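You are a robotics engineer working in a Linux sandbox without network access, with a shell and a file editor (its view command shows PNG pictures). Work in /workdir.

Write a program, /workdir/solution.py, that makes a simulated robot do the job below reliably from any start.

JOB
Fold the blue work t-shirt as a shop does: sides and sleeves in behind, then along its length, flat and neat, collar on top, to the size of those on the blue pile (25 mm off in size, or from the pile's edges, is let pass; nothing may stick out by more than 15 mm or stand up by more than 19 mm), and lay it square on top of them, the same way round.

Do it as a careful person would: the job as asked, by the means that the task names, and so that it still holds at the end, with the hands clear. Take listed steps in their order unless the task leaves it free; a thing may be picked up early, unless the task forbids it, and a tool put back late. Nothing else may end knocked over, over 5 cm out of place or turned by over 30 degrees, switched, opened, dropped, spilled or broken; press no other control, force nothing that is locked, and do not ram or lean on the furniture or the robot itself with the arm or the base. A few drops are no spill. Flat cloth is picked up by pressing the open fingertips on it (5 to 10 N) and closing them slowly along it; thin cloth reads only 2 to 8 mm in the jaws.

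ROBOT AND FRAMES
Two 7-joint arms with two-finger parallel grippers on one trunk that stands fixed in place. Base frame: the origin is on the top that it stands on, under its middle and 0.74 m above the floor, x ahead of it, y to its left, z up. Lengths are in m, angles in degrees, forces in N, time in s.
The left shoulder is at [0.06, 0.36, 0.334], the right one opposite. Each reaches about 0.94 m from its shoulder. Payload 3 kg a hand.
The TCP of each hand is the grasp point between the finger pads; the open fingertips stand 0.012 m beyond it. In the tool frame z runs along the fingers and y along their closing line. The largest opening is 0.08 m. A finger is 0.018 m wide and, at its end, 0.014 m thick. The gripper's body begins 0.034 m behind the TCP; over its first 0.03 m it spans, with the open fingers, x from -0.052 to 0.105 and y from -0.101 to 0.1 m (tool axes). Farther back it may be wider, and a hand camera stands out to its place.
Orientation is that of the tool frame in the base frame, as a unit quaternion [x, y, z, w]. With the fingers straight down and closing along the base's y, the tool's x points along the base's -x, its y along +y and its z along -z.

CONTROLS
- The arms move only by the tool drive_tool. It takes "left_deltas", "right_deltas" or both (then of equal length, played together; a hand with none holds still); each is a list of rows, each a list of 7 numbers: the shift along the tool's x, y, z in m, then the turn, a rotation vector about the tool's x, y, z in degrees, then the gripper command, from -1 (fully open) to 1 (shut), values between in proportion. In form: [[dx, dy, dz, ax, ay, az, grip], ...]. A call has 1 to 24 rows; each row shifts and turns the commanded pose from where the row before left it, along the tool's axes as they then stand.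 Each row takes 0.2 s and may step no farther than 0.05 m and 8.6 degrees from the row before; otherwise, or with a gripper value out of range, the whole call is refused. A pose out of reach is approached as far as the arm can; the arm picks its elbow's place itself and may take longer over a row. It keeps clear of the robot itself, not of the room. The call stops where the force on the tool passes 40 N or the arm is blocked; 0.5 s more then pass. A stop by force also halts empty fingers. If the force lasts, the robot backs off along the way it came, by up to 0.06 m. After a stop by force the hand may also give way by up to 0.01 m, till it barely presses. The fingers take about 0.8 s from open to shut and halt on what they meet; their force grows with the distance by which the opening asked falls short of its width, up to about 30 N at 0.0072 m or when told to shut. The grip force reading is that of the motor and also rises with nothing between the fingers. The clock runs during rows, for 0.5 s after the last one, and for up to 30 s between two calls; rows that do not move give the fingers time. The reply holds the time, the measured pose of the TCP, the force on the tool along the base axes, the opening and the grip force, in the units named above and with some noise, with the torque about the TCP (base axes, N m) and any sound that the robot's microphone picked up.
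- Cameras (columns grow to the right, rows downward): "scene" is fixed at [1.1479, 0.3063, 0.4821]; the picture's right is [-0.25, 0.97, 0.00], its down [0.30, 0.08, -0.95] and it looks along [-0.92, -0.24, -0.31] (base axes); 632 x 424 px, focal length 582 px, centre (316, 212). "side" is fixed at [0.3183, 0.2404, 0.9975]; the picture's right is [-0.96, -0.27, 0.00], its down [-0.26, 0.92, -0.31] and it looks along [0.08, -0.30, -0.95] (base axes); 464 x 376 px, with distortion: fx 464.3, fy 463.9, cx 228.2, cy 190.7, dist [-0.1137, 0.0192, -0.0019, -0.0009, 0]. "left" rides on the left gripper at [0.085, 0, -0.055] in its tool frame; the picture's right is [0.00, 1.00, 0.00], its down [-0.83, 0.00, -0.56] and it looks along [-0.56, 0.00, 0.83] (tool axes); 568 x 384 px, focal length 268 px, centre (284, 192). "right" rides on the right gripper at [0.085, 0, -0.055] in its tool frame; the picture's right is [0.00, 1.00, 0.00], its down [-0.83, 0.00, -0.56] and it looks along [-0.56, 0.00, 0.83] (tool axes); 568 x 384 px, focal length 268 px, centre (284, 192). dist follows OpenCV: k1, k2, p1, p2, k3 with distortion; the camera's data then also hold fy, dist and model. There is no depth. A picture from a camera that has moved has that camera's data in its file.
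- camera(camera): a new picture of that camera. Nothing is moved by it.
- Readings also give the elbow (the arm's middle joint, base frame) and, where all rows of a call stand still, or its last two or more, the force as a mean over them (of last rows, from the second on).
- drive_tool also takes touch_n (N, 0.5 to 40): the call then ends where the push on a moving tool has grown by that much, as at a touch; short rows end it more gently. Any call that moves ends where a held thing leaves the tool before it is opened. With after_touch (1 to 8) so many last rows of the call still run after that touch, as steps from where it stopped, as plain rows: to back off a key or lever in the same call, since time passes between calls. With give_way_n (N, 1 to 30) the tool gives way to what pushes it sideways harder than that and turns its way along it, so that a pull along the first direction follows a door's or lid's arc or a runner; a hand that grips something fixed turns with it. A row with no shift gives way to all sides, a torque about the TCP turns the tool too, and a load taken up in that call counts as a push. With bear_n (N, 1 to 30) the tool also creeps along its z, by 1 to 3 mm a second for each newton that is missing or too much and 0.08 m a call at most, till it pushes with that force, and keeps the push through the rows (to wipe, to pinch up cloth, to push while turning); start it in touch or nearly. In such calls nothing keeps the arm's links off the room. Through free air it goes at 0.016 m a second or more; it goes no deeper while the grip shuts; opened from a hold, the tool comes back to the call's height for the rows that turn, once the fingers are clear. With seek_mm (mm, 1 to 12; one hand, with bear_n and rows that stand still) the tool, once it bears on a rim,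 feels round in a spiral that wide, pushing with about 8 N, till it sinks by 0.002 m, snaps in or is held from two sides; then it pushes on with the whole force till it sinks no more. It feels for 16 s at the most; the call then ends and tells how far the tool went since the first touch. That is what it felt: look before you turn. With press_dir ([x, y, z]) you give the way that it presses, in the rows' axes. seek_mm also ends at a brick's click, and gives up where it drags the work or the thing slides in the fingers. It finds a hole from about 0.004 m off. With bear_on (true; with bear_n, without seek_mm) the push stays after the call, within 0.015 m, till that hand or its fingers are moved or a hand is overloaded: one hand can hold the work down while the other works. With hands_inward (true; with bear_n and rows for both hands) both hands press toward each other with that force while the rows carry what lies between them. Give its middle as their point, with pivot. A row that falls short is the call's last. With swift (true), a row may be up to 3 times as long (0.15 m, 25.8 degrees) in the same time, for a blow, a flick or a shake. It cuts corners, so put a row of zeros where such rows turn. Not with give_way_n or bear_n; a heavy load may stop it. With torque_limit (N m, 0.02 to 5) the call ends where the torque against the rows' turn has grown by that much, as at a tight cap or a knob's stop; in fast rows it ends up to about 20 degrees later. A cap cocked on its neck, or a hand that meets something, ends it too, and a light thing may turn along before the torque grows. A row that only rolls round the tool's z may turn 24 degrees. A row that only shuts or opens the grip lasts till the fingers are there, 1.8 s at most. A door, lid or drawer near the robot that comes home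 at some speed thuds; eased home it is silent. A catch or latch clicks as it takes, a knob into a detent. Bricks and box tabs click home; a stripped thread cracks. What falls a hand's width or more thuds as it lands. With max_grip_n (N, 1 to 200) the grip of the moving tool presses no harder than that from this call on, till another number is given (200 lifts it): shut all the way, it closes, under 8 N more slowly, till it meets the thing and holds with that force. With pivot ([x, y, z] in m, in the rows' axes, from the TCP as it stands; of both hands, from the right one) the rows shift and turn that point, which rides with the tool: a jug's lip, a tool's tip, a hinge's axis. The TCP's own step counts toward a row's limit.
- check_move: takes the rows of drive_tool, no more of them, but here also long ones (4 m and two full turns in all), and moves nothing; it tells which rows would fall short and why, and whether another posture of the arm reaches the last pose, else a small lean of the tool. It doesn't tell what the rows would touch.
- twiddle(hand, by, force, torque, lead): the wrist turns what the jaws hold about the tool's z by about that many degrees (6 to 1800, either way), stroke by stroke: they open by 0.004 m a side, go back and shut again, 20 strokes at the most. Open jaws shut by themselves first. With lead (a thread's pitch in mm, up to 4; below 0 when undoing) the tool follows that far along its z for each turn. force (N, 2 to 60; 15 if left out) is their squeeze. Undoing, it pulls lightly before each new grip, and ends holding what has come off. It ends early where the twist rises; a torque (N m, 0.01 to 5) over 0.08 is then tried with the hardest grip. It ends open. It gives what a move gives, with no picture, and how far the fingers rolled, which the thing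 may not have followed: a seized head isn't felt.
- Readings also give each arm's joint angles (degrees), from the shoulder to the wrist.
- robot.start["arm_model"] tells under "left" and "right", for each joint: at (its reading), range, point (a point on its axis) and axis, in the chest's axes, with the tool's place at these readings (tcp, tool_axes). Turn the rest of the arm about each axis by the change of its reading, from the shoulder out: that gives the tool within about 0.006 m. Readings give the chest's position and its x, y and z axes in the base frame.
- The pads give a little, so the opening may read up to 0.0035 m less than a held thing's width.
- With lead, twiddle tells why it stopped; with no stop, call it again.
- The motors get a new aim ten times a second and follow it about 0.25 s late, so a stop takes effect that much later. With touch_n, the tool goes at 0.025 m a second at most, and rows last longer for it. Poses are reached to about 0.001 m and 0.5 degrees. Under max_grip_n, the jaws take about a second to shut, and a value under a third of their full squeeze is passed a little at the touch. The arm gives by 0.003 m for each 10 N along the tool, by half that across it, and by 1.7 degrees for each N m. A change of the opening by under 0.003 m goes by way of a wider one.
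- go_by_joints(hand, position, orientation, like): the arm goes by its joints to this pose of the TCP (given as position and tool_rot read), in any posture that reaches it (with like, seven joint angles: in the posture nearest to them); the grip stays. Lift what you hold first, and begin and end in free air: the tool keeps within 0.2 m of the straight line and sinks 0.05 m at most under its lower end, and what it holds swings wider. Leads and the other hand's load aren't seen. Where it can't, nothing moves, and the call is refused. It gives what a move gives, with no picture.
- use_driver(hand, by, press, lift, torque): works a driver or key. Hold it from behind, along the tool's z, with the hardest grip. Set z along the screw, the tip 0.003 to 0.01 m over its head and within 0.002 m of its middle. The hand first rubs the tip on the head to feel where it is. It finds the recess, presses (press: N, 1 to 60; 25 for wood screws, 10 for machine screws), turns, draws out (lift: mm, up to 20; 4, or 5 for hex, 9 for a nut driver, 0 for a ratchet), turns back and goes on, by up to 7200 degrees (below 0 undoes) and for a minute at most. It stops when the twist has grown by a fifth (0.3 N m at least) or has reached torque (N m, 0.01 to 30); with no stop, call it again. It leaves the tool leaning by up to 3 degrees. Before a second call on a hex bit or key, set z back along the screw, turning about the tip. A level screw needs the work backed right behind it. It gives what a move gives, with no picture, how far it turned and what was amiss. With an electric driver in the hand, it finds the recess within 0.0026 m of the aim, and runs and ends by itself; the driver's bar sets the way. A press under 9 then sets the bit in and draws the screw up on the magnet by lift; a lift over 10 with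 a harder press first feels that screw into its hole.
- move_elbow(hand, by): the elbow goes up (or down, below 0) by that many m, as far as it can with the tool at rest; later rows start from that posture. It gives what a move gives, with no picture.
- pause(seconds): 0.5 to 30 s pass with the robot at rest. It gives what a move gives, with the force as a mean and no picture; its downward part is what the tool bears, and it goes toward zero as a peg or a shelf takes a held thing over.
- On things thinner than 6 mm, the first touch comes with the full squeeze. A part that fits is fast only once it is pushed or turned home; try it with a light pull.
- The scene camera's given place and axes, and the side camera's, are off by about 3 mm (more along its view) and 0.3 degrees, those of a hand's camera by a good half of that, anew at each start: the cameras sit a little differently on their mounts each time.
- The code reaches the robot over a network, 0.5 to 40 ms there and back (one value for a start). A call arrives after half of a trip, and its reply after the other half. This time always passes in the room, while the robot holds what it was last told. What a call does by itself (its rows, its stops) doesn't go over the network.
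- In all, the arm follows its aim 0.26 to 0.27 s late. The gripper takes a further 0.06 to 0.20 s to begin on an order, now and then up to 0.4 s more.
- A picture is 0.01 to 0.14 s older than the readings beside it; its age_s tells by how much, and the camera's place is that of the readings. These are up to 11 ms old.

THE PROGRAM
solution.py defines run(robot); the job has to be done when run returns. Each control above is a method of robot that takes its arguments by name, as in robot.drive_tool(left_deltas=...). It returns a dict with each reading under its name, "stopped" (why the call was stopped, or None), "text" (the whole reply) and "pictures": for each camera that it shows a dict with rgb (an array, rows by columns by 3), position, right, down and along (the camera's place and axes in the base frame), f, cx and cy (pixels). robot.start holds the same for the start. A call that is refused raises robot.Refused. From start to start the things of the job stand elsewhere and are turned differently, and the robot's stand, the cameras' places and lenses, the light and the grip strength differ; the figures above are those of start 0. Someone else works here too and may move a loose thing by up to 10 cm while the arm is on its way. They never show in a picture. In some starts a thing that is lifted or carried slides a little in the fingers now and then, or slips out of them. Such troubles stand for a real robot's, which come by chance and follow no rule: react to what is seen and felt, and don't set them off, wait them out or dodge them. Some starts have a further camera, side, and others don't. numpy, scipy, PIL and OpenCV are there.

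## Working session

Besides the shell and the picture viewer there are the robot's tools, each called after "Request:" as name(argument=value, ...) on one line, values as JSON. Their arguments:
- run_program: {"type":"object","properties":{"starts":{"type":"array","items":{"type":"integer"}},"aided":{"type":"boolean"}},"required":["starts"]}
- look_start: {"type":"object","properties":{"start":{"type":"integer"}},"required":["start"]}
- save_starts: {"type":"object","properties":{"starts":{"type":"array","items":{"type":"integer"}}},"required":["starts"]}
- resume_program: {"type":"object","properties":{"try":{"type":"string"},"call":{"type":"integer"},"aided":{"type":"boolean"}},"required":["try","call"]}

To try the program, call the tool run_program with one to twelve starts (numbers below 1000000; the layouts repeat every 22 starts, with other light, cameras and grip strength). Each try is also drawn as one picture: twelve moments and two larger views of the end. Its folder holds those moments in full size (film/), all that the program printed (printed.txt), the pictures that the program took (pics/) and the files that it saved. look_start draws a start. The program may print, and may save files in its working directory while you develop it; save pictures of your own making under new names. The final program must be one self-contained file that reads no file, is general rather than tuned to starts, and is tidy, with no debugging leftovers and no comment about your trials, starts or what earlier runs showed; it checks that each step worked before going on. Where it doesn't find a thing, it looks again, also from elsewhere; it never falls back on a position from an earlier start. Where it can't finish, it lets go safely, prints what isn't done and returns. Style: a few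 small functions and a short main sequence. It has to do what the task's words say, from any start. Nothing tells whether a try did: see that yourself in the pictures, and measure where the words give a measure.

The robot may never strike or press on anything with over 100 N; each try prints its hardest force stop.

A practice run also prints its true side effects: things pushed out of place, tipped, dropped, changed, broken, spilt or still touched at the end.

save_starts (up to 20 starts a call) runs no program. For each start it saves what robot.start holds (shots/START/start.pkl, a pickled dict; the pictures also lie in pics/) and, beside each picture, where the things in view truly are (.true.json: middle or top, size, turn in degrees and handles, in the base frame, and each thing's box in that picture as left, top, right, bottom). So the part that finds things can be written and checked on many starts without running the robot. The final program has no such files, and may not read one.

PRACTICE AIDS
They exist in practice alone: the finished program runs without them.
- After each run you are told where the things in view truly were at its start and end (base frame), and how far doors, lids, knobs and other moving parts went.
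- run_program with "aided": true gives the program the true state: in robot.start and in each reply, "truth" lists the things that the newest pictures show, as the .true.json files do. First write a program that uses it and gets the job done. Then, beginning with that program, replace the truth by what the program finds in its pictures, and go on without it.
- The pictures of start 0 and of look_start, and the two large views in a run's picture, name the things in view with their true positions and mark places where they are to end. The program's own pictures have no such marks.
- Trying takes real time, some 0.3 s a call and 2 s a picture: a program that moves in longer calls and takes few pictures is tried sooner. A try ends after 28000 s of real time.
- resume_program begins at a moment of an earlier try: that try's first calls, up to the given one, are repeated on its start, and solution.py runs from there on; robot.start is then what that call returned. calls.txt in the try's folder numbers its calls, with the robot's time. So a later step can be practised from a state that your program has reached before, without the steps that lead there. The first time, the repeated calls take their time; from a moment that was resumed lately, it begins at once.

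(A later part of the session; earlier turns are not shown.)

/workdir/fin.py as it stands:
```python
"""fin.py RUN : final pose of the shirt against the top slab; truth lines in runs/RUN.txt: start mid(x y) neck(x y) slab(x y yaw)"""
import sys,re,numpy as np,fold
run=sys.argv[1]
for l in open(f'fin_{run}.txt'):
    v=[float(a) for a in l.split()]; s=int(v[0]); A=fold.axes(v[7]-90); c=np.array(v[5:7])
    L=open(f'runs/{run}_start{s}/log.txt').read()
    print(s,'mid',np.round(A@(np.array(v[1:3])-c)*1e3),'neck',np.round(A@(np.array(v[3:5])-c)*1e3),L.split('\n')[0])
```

View /workdir/pics/a.png

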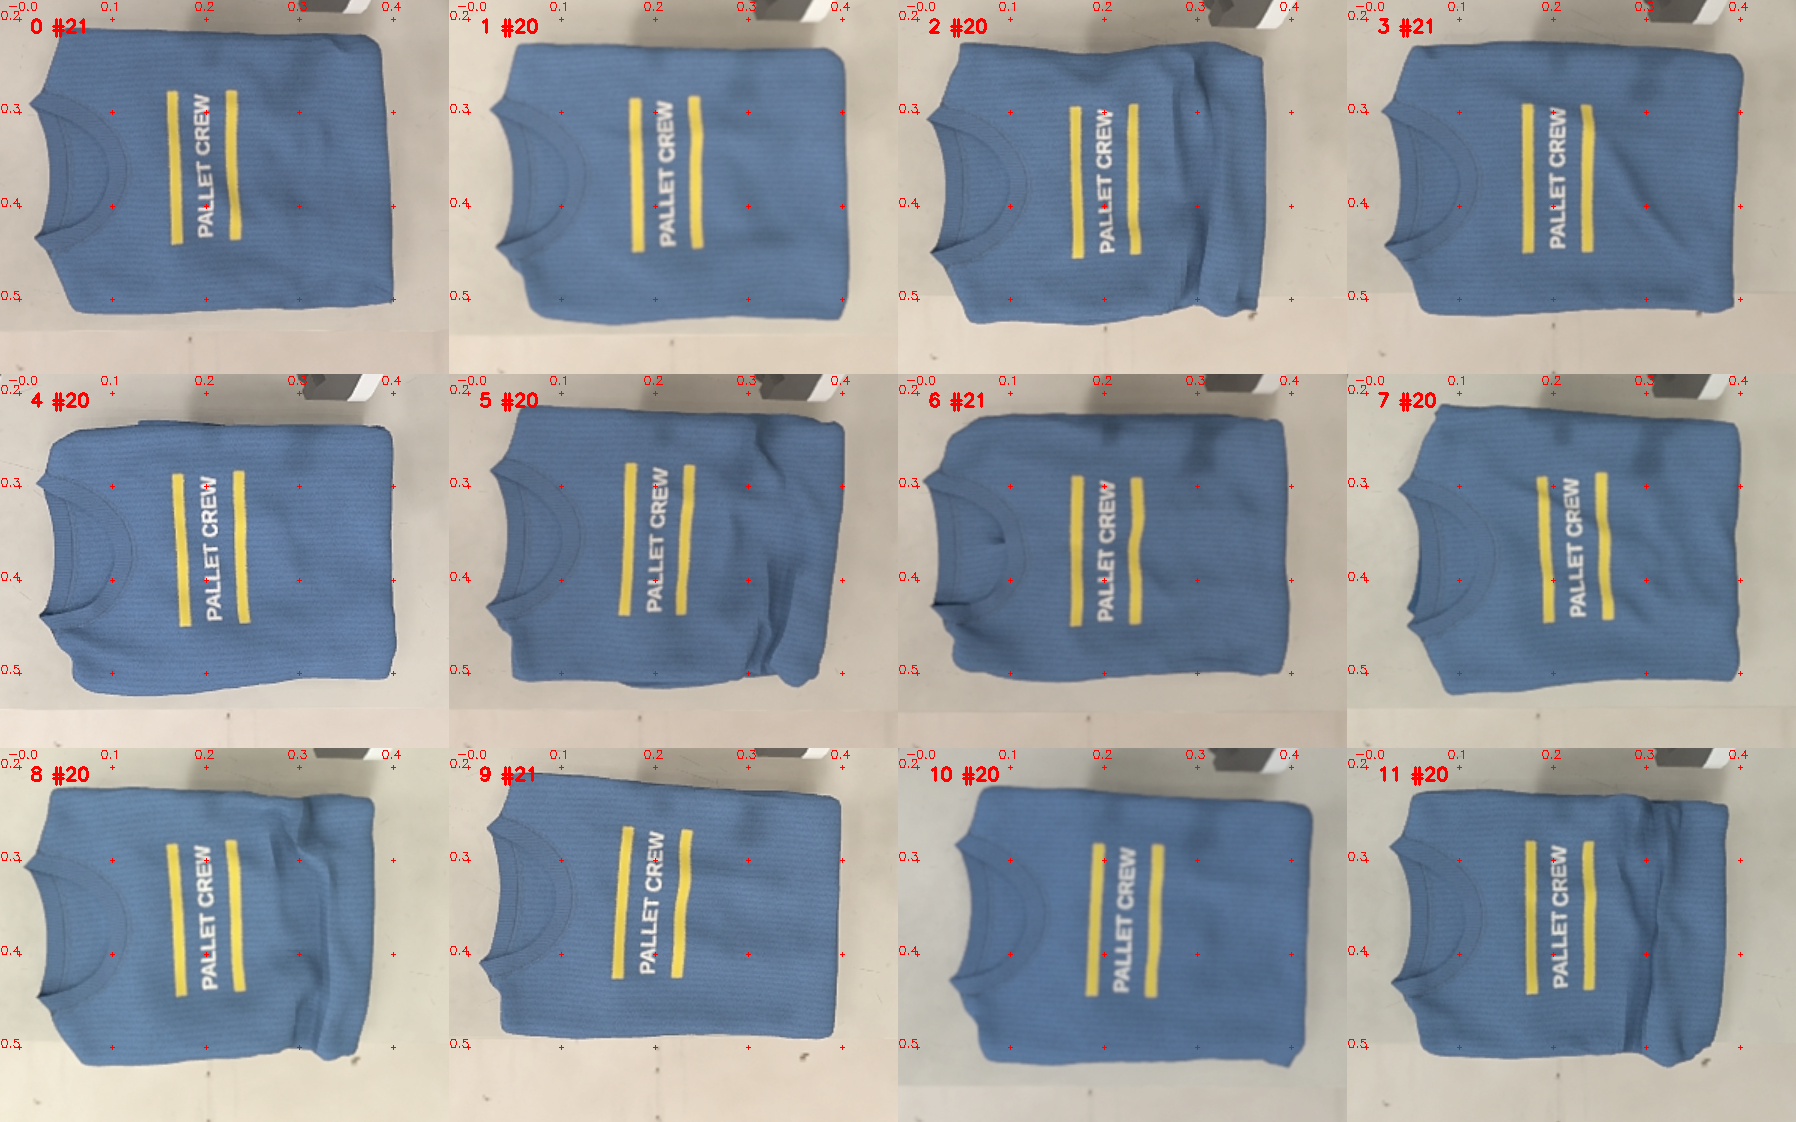

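View /workdir/pics/c.png

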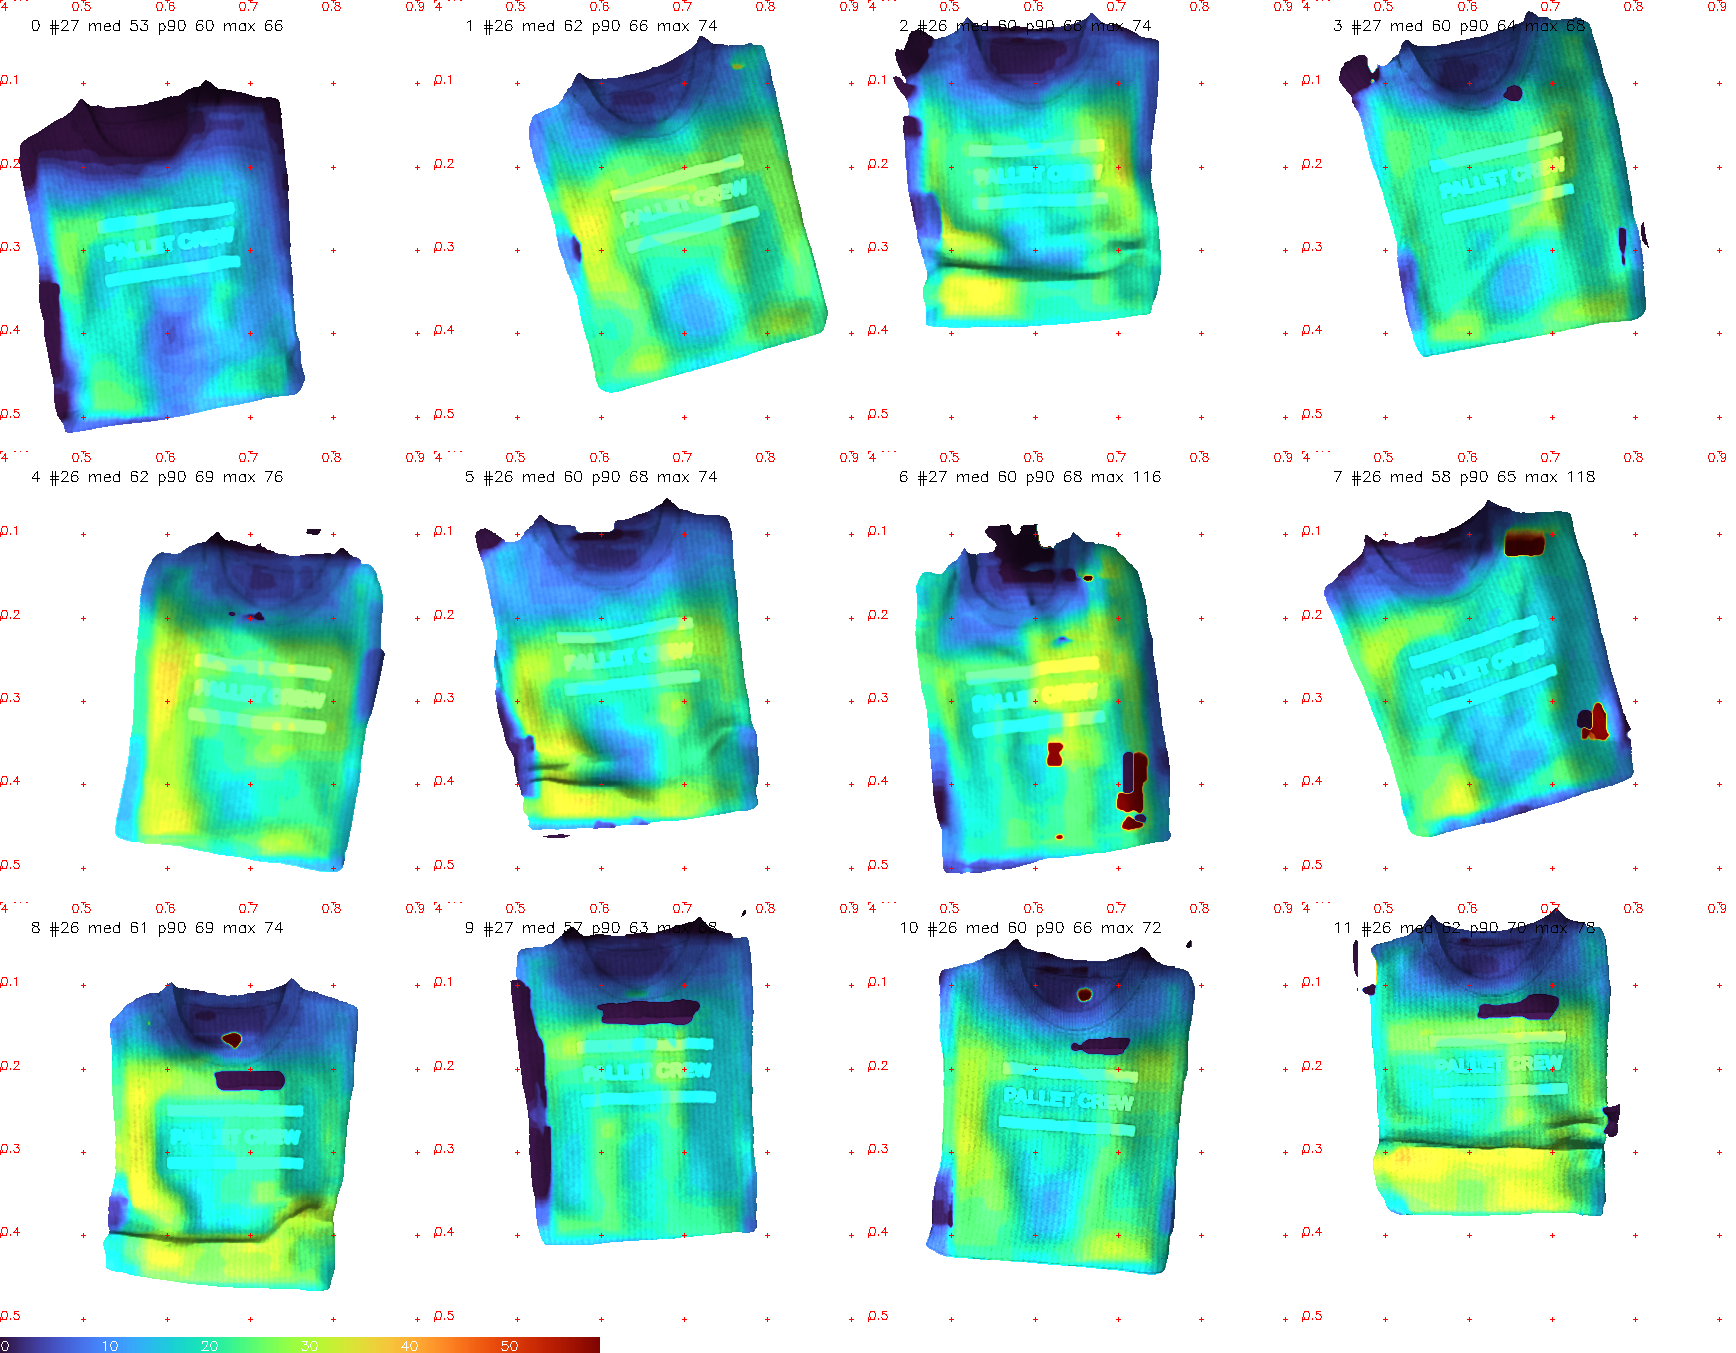

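View /workdir/pics/d.png

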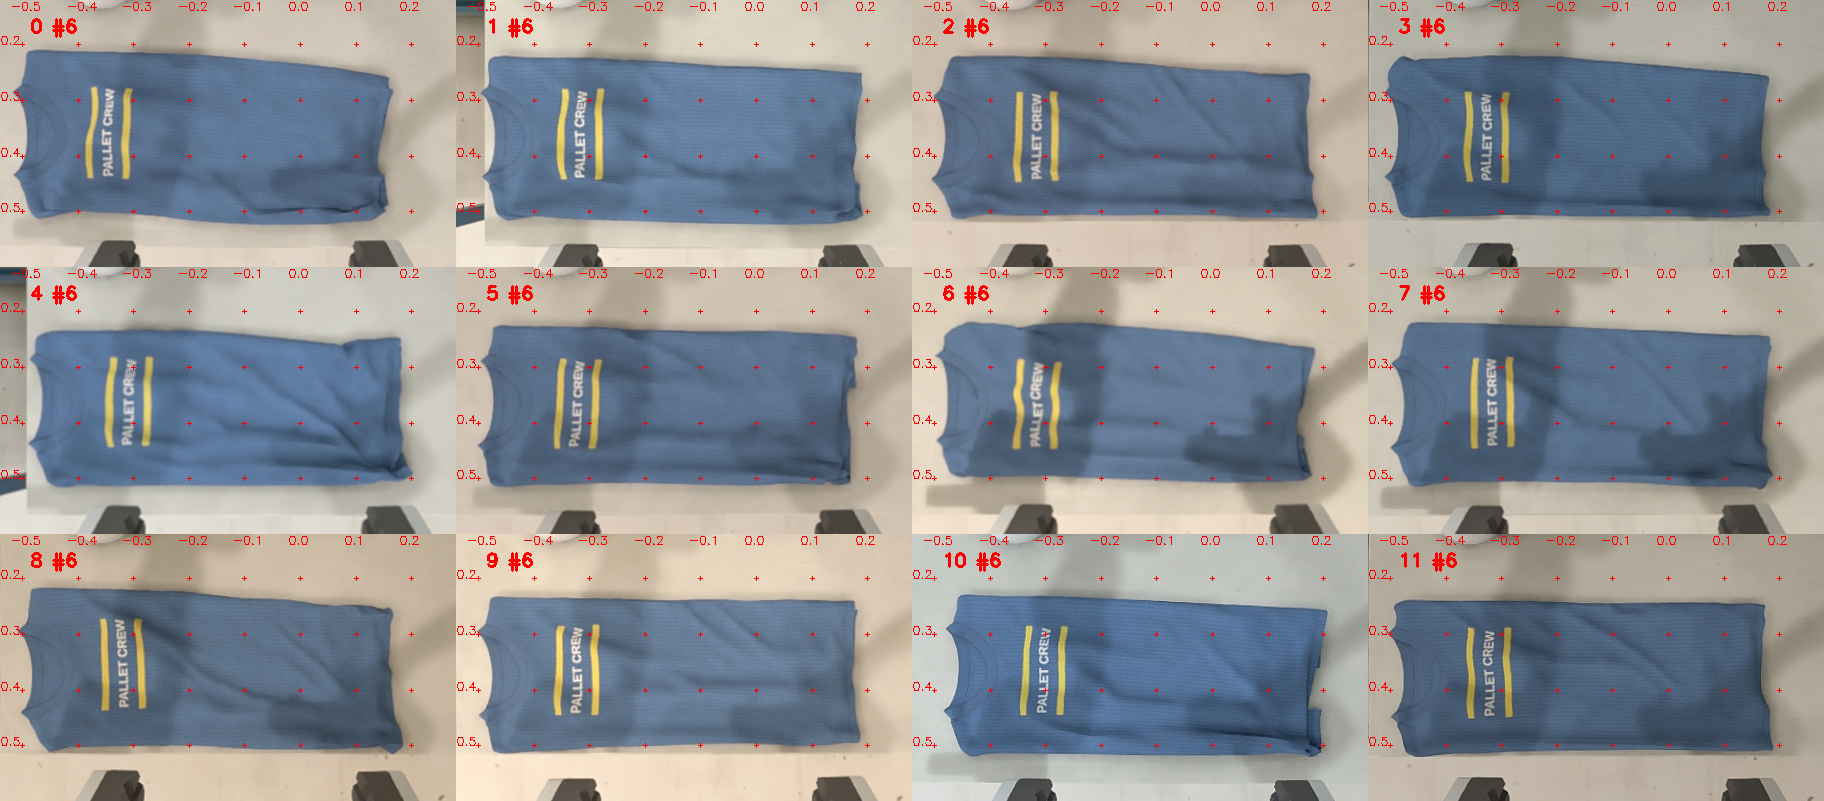

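```bash
cd /workdir && cat > fin_031.txt <<'E'
1 .274 .696 .084 .65 .249 .692 105
2 .227 .605 .03 .598 .206 .608 92
3 .238 .645 .045 .6 .225 .64 102
5 .283 .629 .084 .606 .258 .626 99
6 .323 .611 .114 .585 .294 .607 97
7 .274 .624 .101 .562 .245 .616 107
8 .301 .677 .107 .68 .277 .68 88
9 .236 .648 .04 .644 .223 .641 95
10 .264 .627 .068 .649 .238 .627 89
11 .218 .627 .029 .632 .195 .625 93
E
python fin.py 031; for d in runs/031_start{0,1,2,3,4,5,6,7,8,9,10,11} runs/030_start*; do echo "$d $(grep -E 'spread:4(8[89]|9[01])|take_hem:51[34]|fold_sides:53[12]' $d/log.txt | grep -oE ' w[0-9.]+' | tr -d '\n' | cut -c1-100) | $(grep -E 'fold_sides:53[23] ' $d/log.txt | head -1 | sed -E 's/ q\[[^]]*\]//g' | cut -d' ' -f5-) | $(grep -A3 -E "pic [0-9]+ (left fold_length|right check_stack)" $d/log.txt | grep -E "^ +box" | sed -E 's/.*\] //' | tr '\n' '|') $(grep -m1 fold_length $d/log.txt | grep -oE "top', [0-9.]+")"; done; grep -h -B1 "! stopped" runs/031_*/log.txt | grep -v "stopped\|^--" | cut -c1-120
```

```text
1 mid [25. -3.] neck [-170.    2.] 1 B {'HEM_OFF': 0.11}
2 mid [21. -4.] neck [-176.   -4.] 2 C {}
3 mid [14.  2.] neck [-184.   -2.] 3 A {'HEM_OFF': 0.11}
5 mid [25. -1.] neck [-175.    7.] 5 C {'HEM_OFF': 0.11}
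6 mid [29.  0.] neck [-181.    0.] 6 A {}
7 mid [30. -1.] neck [-153.  -10.] 7 B {'HEM_OFF': 0.11}
8 mid [24. -2.] neck [-170.   -6.] 8 C {}
9 mid [14.  6.] neck [-182.   19.] 9 A {'HEM_OFF': 0.11}
10 mid [26.  0.] neck [-170.   19.] 10 B {}
11 mid [23.  1.] neck [-165.   16.] 11 C {'HEM_OFF': 0.11}
runs/031_start0  w49.6 w49.7 w49.6 w49.6 w3.9 w3.6 w3.2 w3.3 w59.4 w59.4 w4.5 w4.5 w3.5 w4.5 w3.5 |  l[0.502,0.149,0.536] F w4.5 r[0.482,-0.47,0.538] F[0,4,-1] w3.5 | 87.922 0.667 0.296|91.187 0.383 0.304| top', 0.029
runs/031_start1  w50.6 w50.2 w50.6 w50.2 w3.5 w2.5 w3.5 w2.5 w60.0 w60.0 w4.9 w4.8 w2.4 w4.8 w2.3 |  l[0.499,0.14,0.539] F[0,-3,0] w4.8 r[0.478,-0.461,0.541] F[0,3,0] w2.3 | 89.261 0.674 0.29|90.002 0.38 0.298| top', 0.027
runs/031_start2  w50.1 w50.1 w50.1 w50.1 w3.7 w3.9 w3.7 w3.8 w59.9 w59.9 w5.0 w4.9 w3.8 w5.0 w3.9 |  l[0.5,0.14,0.538] F[0,-3,-1] w5.0 r[0.479,-0.463,0.539] F[0,3,0] w3.9 | 89.26 0.675 0.279|90.052 0.36 0.299| top', 0.028
runs/031_start3  w49.5 w49.6 w49.5 w49.6 w3.3 w2.4 w3.2 w2.4 w59.4 w59.4 w4.2 w4.1 w2.3 w4.1 w2.3 |  l[0.501,0.157,0.538] F w4.1 r[0.479,-0.476,0.54] F[-1,3,-1] w2.3 | 89.328 0.68 0.285|89.278 0.383 0.294| top', 0.033
runs/031_start4  w50.3 w49.9 w50.3 w49.9 w2.6 w2.5 w2.7 w2.4 w59.9 w59.9 w6.9 w6.7 w2.4 w6.7 w2.4 |  l[0.498,0.14,0.536] F[0,-3,-1] w6.7 r[0.48,-0.461,0.541] F w2.4 | 91.22 0.667 0.283|92.246 0.384 0.291| top', 0.042
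runs/031_start5  w50.4 w50.0 w50.5 w50.0 w3.6 w2.3 w2.9 w2.4 w59.8 w59.8 w6.4 w6.1 w2.4 w6.1 w2.4 |  l[0.5,0.147,0.536] F[0,-3,0] w6.1 r[0.48,-0.468,0.538] F[0,2,0] w2.4 | 89.165 0.665 0.279|86.446 0.376 0.299| top', 0.033
runs/031_start6  w50.3 w50.0 w50.2 w50.0 w4.3 w2.5 w3.9 w2.4 w60.1 w60.1 w5.4 w5.4 w2.4 w5.4 w2.4 |  l[0.5,0.146,0.535] F[-1,-3,0] w5.4 r[0.484,-0.465,0.539] F w2.4 | 87.926 0.665 0.273|90.784 0.388 0.284| top', 0.034
runs/031_start7  w50.1 w49.7 w50.0 w49.7 w2.9 w6.4 w2.9 w4.4 w60.1 w59.6 w6.5 w6.3 w4.1 w6.3 w4.5 |  l[0.5,0.142,0.539] F[0,-3,0] w6.3 r[0.481,-0.462,0.54] F w4.5 | 88.9 0.671 0.281|89.818 0.364 0.304| top', 0.035
runs/031_start8  w49.5 w49.8 w49.5 w49.8 w5.0 w4.1 w4.5 w4.0 w59.7 w59.7 w4.7 w4.4 w4.3 w4.4 w4.3 |  l[0.5,0.152,0.537] F w4.4 r[0.482,-0.471,0.54] F w4.3 | 89.447 0.675 0.279|89.608 0.373 0.297| top', 0.034
runs/031_start9  w50.4 w49.5 w50.4 w49.5 w3.5 w2.6 w3.5 w2.3 w59.7 w59.6 w4.9 w4.9 w2.3 w4.9 w2.3 |  l[0.499,0.154,0.536] F[0,-2,0] w4.9 r[0.477,-0.473,0.54] F[0,2,-1] w2.3 | 90.687 0.67 0.268|87.294 0.382 0.28| top', 0.023
runs/031_start10  w50.1 w49.9 w49.9 w49.9 w2.4 w2.8 w2.2 w2.4 w59.8 w59.8 w5.2 w5.2 w2.3 w5.2 w2.3 |  l[0.498,0.143,0.537] F[0,-3,0] w5.2 r[0.479,-0.461,0.539] F[0,4,0] w2.3 | 87.94 0.675 0.282|87.948 0.382 0.296| top', 0.044
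runs/031_start11  w50.0 w50.1 w50.0 w50.1 w3.9 w2.5 w3.1 w2.2 w59.6 w59.3 w6.8 w6.2 w2.2 w6.2 w2.2 |  l[0.501,0.15,0.536] F[0,-3,0] w6.2 r[0.481,-0.471,0.54] F w2.2 | 91.139 0.674 0.275|88.505 0.361 0.287| top', 0.026
runs/030_start135387  w50.3 w50.0 w3.3 w2.4 w3.0 w2.4 w59.8 w5.9 w5.9 w2.4 |  l[0.222,0.151,0.265] F w5.4 r[0.198,-0.472,0.284] F[0,3,-1] w2.4 | 89.637 0.673 0.275|85.419 0.379 0.284| top', 0.023
runs/030_start170042  w50.1 w49.9 w2.9 w4.1 w2.9 w3.8 w59.9 w5.3 w5.1 w3.8 |  l[0.22,0.137,0.262] F[0,-3,0] w5.0 r[0.2,-0.455,0.283] F[0,3,0] w3.8 | 89.391 0.667 0.276|87.854 0.378 0.285| top', 0.031
runs/030_start193754  w50.2 w49.4 w3.6 w2.5 w3.3 w2.7 w60.0 w4.3 w4.3 w2.7 |  l[0.221,0.138,0.262] F w4.1 r[0.2,-0.458,0.284] F[0,3,-1] w2.7 | 88.622 0.665 0.27|85.076 0.38 0.286| top', 0.029
runs/030_start302756  w50.0 w49.9 w4.0 w3.5 w3.8 w2.0 w60.2 w4.8 w4.5 w2.0 |  l[0.219,0.146,0.266] F w4.4 r[0.2,-0.465,0.288] F w2.0 | 87.33 0.662 0.282|88.14 0.38 0.295| top', 0.033
runs/030_start367799  w49.5 w49.7 w4.1 w2.5 w3.8 w2.5 w59.5 w5.0 w4.3 w2.5 |  l[0.221,0.158,0.262] F[0,-4,0] w4.2 r[0.198,-0.479,0.282] F[1,4,-1] w2.5 | 87.647 0.665 0.27|85.263 0.378 0.286| top', 0.037
runs/030_start547371  w49.6 w50.0 w3.4 w3.5 w3.1 w2.3 w60.0 w7.2 w7.1 w2.1 |  l[0.218,0.152,0.264] F[0,-3,-1] w6.8 r[0.202,-0.468,0.285] F[1,3,-1] w2.1 | 88.921 0.655 0.276|86.414 0.38 0.293| top', 0.034
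runs/030_start648105  w50.1 w49.9 w5.4 w2.5 w4.5 w2.6 w59.7 w5.7 w5.6 w2.6 |  l[0.217,0.143,0.261] F[0,-3,0] w5.5 r[0.2,-0.462,0.282] F[0,3,-1] w2.6 | 90.521 0.659 0.269|89.387 0.38 0.279| top', 0.033
runs/030_start680930  w49.7 w50.3 w2.9 w5.9 w2.4 w5.6 w59.9 w3.6 w79.6 w5.3 w5.2 w5.5 |  l[0.221,0.149,0.265] F[-1,-3,-1] w4.9 r[0.199,-0.47,0.287] F[0,3,0] w5.4 | 87.183 0.672 0.289|90.196 0.378 0.294| top', 0.032
runs/030_start714346  w49.8 w50.0 w4.2 w4.7 w3.9 w4.0 w59.5 w5.0 w4.8 w4.2 |  l[0.222,0.142,0.266] F[-1,-4,-1] w4.6 r[0.199,-0.462,0.289] F[1,3,-1] w4.1 | 88.307 0.68 0.295|86.611 0.372 0.3| top', 0.033
runs/030_start820711  w50.1 w50.1 w3.0 w2.7 w3.0 w2.6 w59.9 w6.0 w5.1 w2.8 |  l[0.221,0.149,0.267] F[0,-3,-1] w5.2 r[0.199,-0.468,0.287] F[0,3,0] w2.8 | 89.734 0.675 0.277|86.552 0.379 0.287| top', 0.033
runs/030_start91016  w49.5 w49.7 w3.3 w2.3 w3.2 w2.3 w60.0 w5.2 w5.1 w2.4 |  l[0.219,0.152,0.263] F[-1,-4,-1] w4.9 r[0.198,-0.475,0.286] F[-1,3,0] w2.4 | 90.08 0.665 0.266| top', 0.033
runs/030_start939498  w49.7 w50.1 w3.3 w4.3 w3.5 w3.7 w59.6 w5.0 w4.9 w3.3 |  l[0.219,0.135,0.263] F w4.7 r[0.199,-0.455,0.28] F[0,3,-1] w3.3 | 87.911 0.666 0.279|88.939 0.373 0.296| top', 0.034
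[63 1344s 129.5] push:408  l[0.194,0.687,0.018] F w80.0 q[-95,22,31,155,67,2,43]
[71 1364s 148.7] push:408  l[0.388,0.586,0.019] F w80.0 q[-32,21,-2,153,4,6,52]
[63 1469s 135.1] push:408  l[0.178,0.686,0.018] F w80.1 q[-98,21,31,157,62,3,43]
[72 1504s 157.8] push:408  l[0.383,0.408,0.018] F w80.1 q[-7,17,1,165,10,-2,71]
[63 1352s 129.2] push:408  l[0.149,0.706,0.017] F w79.7 q[-102,21,28,156,48,6,47]
```

```bash
cd /workdir && cat runs/028_start0/solution.py; ls runs/028_start*/ -d; grep -h -B1 -A1 "! stopped" runs/028_*/log.txt | cut -c1-150 | head -60; cat runs/031_start7/calls.txt | sed -n 60,66p | cut -c1-400
```

```text
import sys; sys.path.insert(0,'/workdir')
from wrap import *
from fold import *
VAR={3:dict(aim=False,push_z=0.0155),4:dict(aim=True,push_z=0.0155),9:dict(aim=True,push_z=0.0155),2:dict(aim=False,push_z=0.0155),
0:dict(push_z=0.018),1:dict(push_z=0.018),11:dict(push_z=0.018,scoop=10,scoop0=10),6:dict(push_z=0.018,scoop=10,scoop0=10),
7:dict(push_z=0.0195),8:dict(push_z=0.0195),10:dict(push_z=0.0195,scoop=10,scoop0=10),16:dict(push_z=0.021)}
def job(robot):
    V.update(VAR.get(startid(robot),{})); log(VAR.get(startid(robot)),time.time())
    arms=Arms(robot); home=pile=see_pile(arms,[0.28,0.65])
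    for _ in range(3):
        pile=turn_pile(arms,pile)
        pile=push(arms,pile,180,[0.375,0.61],90)
        pile=return_pile(arms,pile._replace(),home)
        arms.one('left',shifted(arms.now('left'),dz=-0.03)); arms.look('left')
def run(robot): guarded(job,Logged(robot))
runs/028_start0/
runs/028_start1/
runs/028_start10/
runs/028_start11/
runs/028_start16/
runs/028_start2/
runs/028_start3/
runs/028_start4/
runs/028_start6/
runs/028_start7/
runs/028_start8/
runs/028_start9/
[55 133s 122.6] push:334  l[0.1623,0.6864,0.0202] F w80.0 q[-94,19,25,159,50,2,52]
    ! stopped in row 7 (left hand): the force on the tool passed its limit at 40 N (the readings are from after the stop); the commanded
[56 135s 125.1] push:334  l[0.1854,0.6627,0.0197] F w80.0 q[-101,22,40,160,62,-6,53]
--
[69 164s 153.2] push:334  l[0.2831,0.5702,0.02] F w80.0 q[-22,16,-24,165,-36,5,-36]
    ! stopped in row 8 (left hand): the force on the tool passed its limit at 40 N (the readings are from after the stop); the commanded
[70 168s 156.0] push:334  l[0.2476,0.5917,0.0194] F w80.0 q[-18,18,-36,166,-47,0,-41]
--
[91 216s 199.1] push:334  l[0.3959,0.5844,0.0202] F w80.0 q[-35,22,-4,149,-51,11,-56]
    ! stopped in row 13 (left hand): the force on the tool passed its limit at 40 N (the readings are from after the stop); the commande
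[92 223s 204.1] push:334  l[0.3736,0.7727,0.019] F w80.0 q[-52,31,0,129,-27,23,-63]
--
[118 276s 264.3] push:334  l[0.2931,0.6501,0.0204] F w80.0 q[-38,19,-14,155,-32,10,-49]
    ! stopped in row 9 (left hand): the force on the tool passed its limit at 40 N (the readings are from after the stop); the commanded
[119 278s 266.4] push:334  l[0.2813,0.639,0.0191] F w80.0 q[-34,19,-20,158,-39,6,-48]
--
[5 11s 10.2] push:334  l[0.4503,0.5598,0.0217] F w79.9 q[-28,24,-2,143,-56,15,-56]
    ! stopped in row 15 (left hand): the force on the tool passed its limit at 40 N (the readings are from after the stop); the commande
[6 15s 12.7] push:334  l[0.464,0.66,0.0258] F[1,0,3] w79.8 q[-37,28,1,132,-40,23,-63]
    ! stopped in row 10 (left hand): the force on the tool passed its limit at 40 N (the readings are from after the stop); the commande
[7 19s 15.6] push:334  l[0.4426,0.7813,0.0273] F w79.9 q[-46,35,0,119,-29,31,-66]
    ! stopped in row 12 (left hand): the force on the tool passed its limit at 40 N (the readings are from after the stop); the commande
[8 23s 18.1] push:334  l[0.4444,0.8193,0.0215] F w79.9 q[-47,39,-1,112,-25,33,-62]
--
[34 86s 76.6] push:334  l[0.3011,0.6561,0.0246] F w79.9 q[-33,20,-18,153,-42,12,-44]
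    ! stopped in row 11 (left hand): the force on the tool passed its limit at 40 N (the readings are from after the stop); the commande
[35 87s 78.0] push:334  l[0.3257,0.6374,0.0209] F w79.9 q[-32,20,-14,152,-38,14,-43]
--
[58 145s 129.6] push:334  l[0.2181,0.6745,0.0255] F w79.9 q[-96,22,38,156,74,-2,45]
    ! stopped in row 12 (left hand): the force on the tool passed its limit at 40 N (the readings are from after the stop); the commande
[59 146s 130.9] push:334  l[0.1866,0.6748,0.0209] F w79.9 q[-100,22,36,157,74,0,40]
--
[93 228s 204.7] push:334  l[0.4234,0.4995,0.0213] F w79.9 q[-22,20,-4,150,-69,12,-47]
    ! stopped in row 9 (left hand): the force on the tool passed its limit at 40 N (the readings are from after the stop); the commanded
[94 231s 207.0] push:334  l[0.4487,0.5831,0.0226] F w79.9 q[-31,24,-1,142,-52,16,-57]
    ! stopped in row 9 (left hand): the force on the tool passed its limit at 40 N (the readings are from after the stop); the commanded
[95 234s 208.7] push:334  l[0.4556,0.6296,0.0263] F w79.9 q[-36,26,0,137,-45,20,-60]
    ! stopped in row 6 (left hand): the force on the tool passed its limit at 40 N (the readings are from after the stop); the commanded
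[96 236s 209.8] push:334  l[0.4547,0.6472,0.0269] F w79.9 q[-36,27,-1,136,-44,20,-59]
    ! stopped in row 4 (left hand): the force on the tool passed its limit at 40 N (the readings are from after the stop); the commanded
[97 238s 211.6] push:334  l[0.4533,0.6985,0.0282] F w79.9 q[-41,30,1,129,-37,25,-63]
    ! stopped in row 7 (left hand): the force on the tool passed its limit at 40 N (the readings are from after the stop); the commanded
[98 240s 213.0] push:334  l[0.4482,0.726,0.0293] F w79.9 q[-42,31,0,127,-35,26,-62]
    ! stopped in row 5 (left hand): the force on the tool passed its limit at 40 N (the readings are from after the stop); the commanded
[99 242s 214.3] push:334  l[0.4433,0.7465,0.0303] F w79.9 q[-44,32,0,125,-32,27,-62]
    ! stopped in row 4 (left hand): the force on the tool passed its limit at 40 N (the readings are from after the stop); the commanded
EXC Trouble('stopped in row 4 (left hand): the force on the tool passed its limit at 40 N (the readings are from after the stop); the commanded pose i
--
[5 25s 10.3] push:334  l[0.3391,0.5758,0.0142] F w79.9 q[-37,20,-7,153,-80,10,-34]
    ! stopped in row 15 (left hand): the force on the tool passed its limit at 40 N (the readings are from after the stop); the commande
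[6 30s 15.2] push:334  l[0.3164,0.7735,0.015] F w79.9 q[-57,29,-2,134,-41,21,-55]
--
[6 12s 12.3] push:334  l[0.3587,0.6789,0.014] F w80.1 q[-42,25,-6,143,-51,15,-52]
    ! stopped in row 3 (left hand): the force on the tool passed its limit at 40 N (the readings are from after the stop); the commanded
[7 16s 15.7] push:334  l[0.3449,0.7708,0.0158] F w80.1 q[-52,30,-3,132,-35,22,-57]
--
[5 8s 8.6] push:334  l[0.3773,0.5119,0.0198] F w80.1 q[-20,18,-10,155,-67,11,-34]
    ! stopped in row 7 (left hand): the force on the tool passed its limit at 40 N (the readings are from after the stop); the commanded
[6 13s 11.7] push:334  l[0.3533,0.6703,0.0202] F w80.1 q[-39,23,-10,145,-46,14,-53]
--
60 127.1 s go_by_joints
61 128.8 s drive_tool
62 132.7 s drive_tool
63 135.1 s drive_tool
64 137.4 s drive_tool
65 139.0 s drive_tool
66 142.7 s go_by_joints
```

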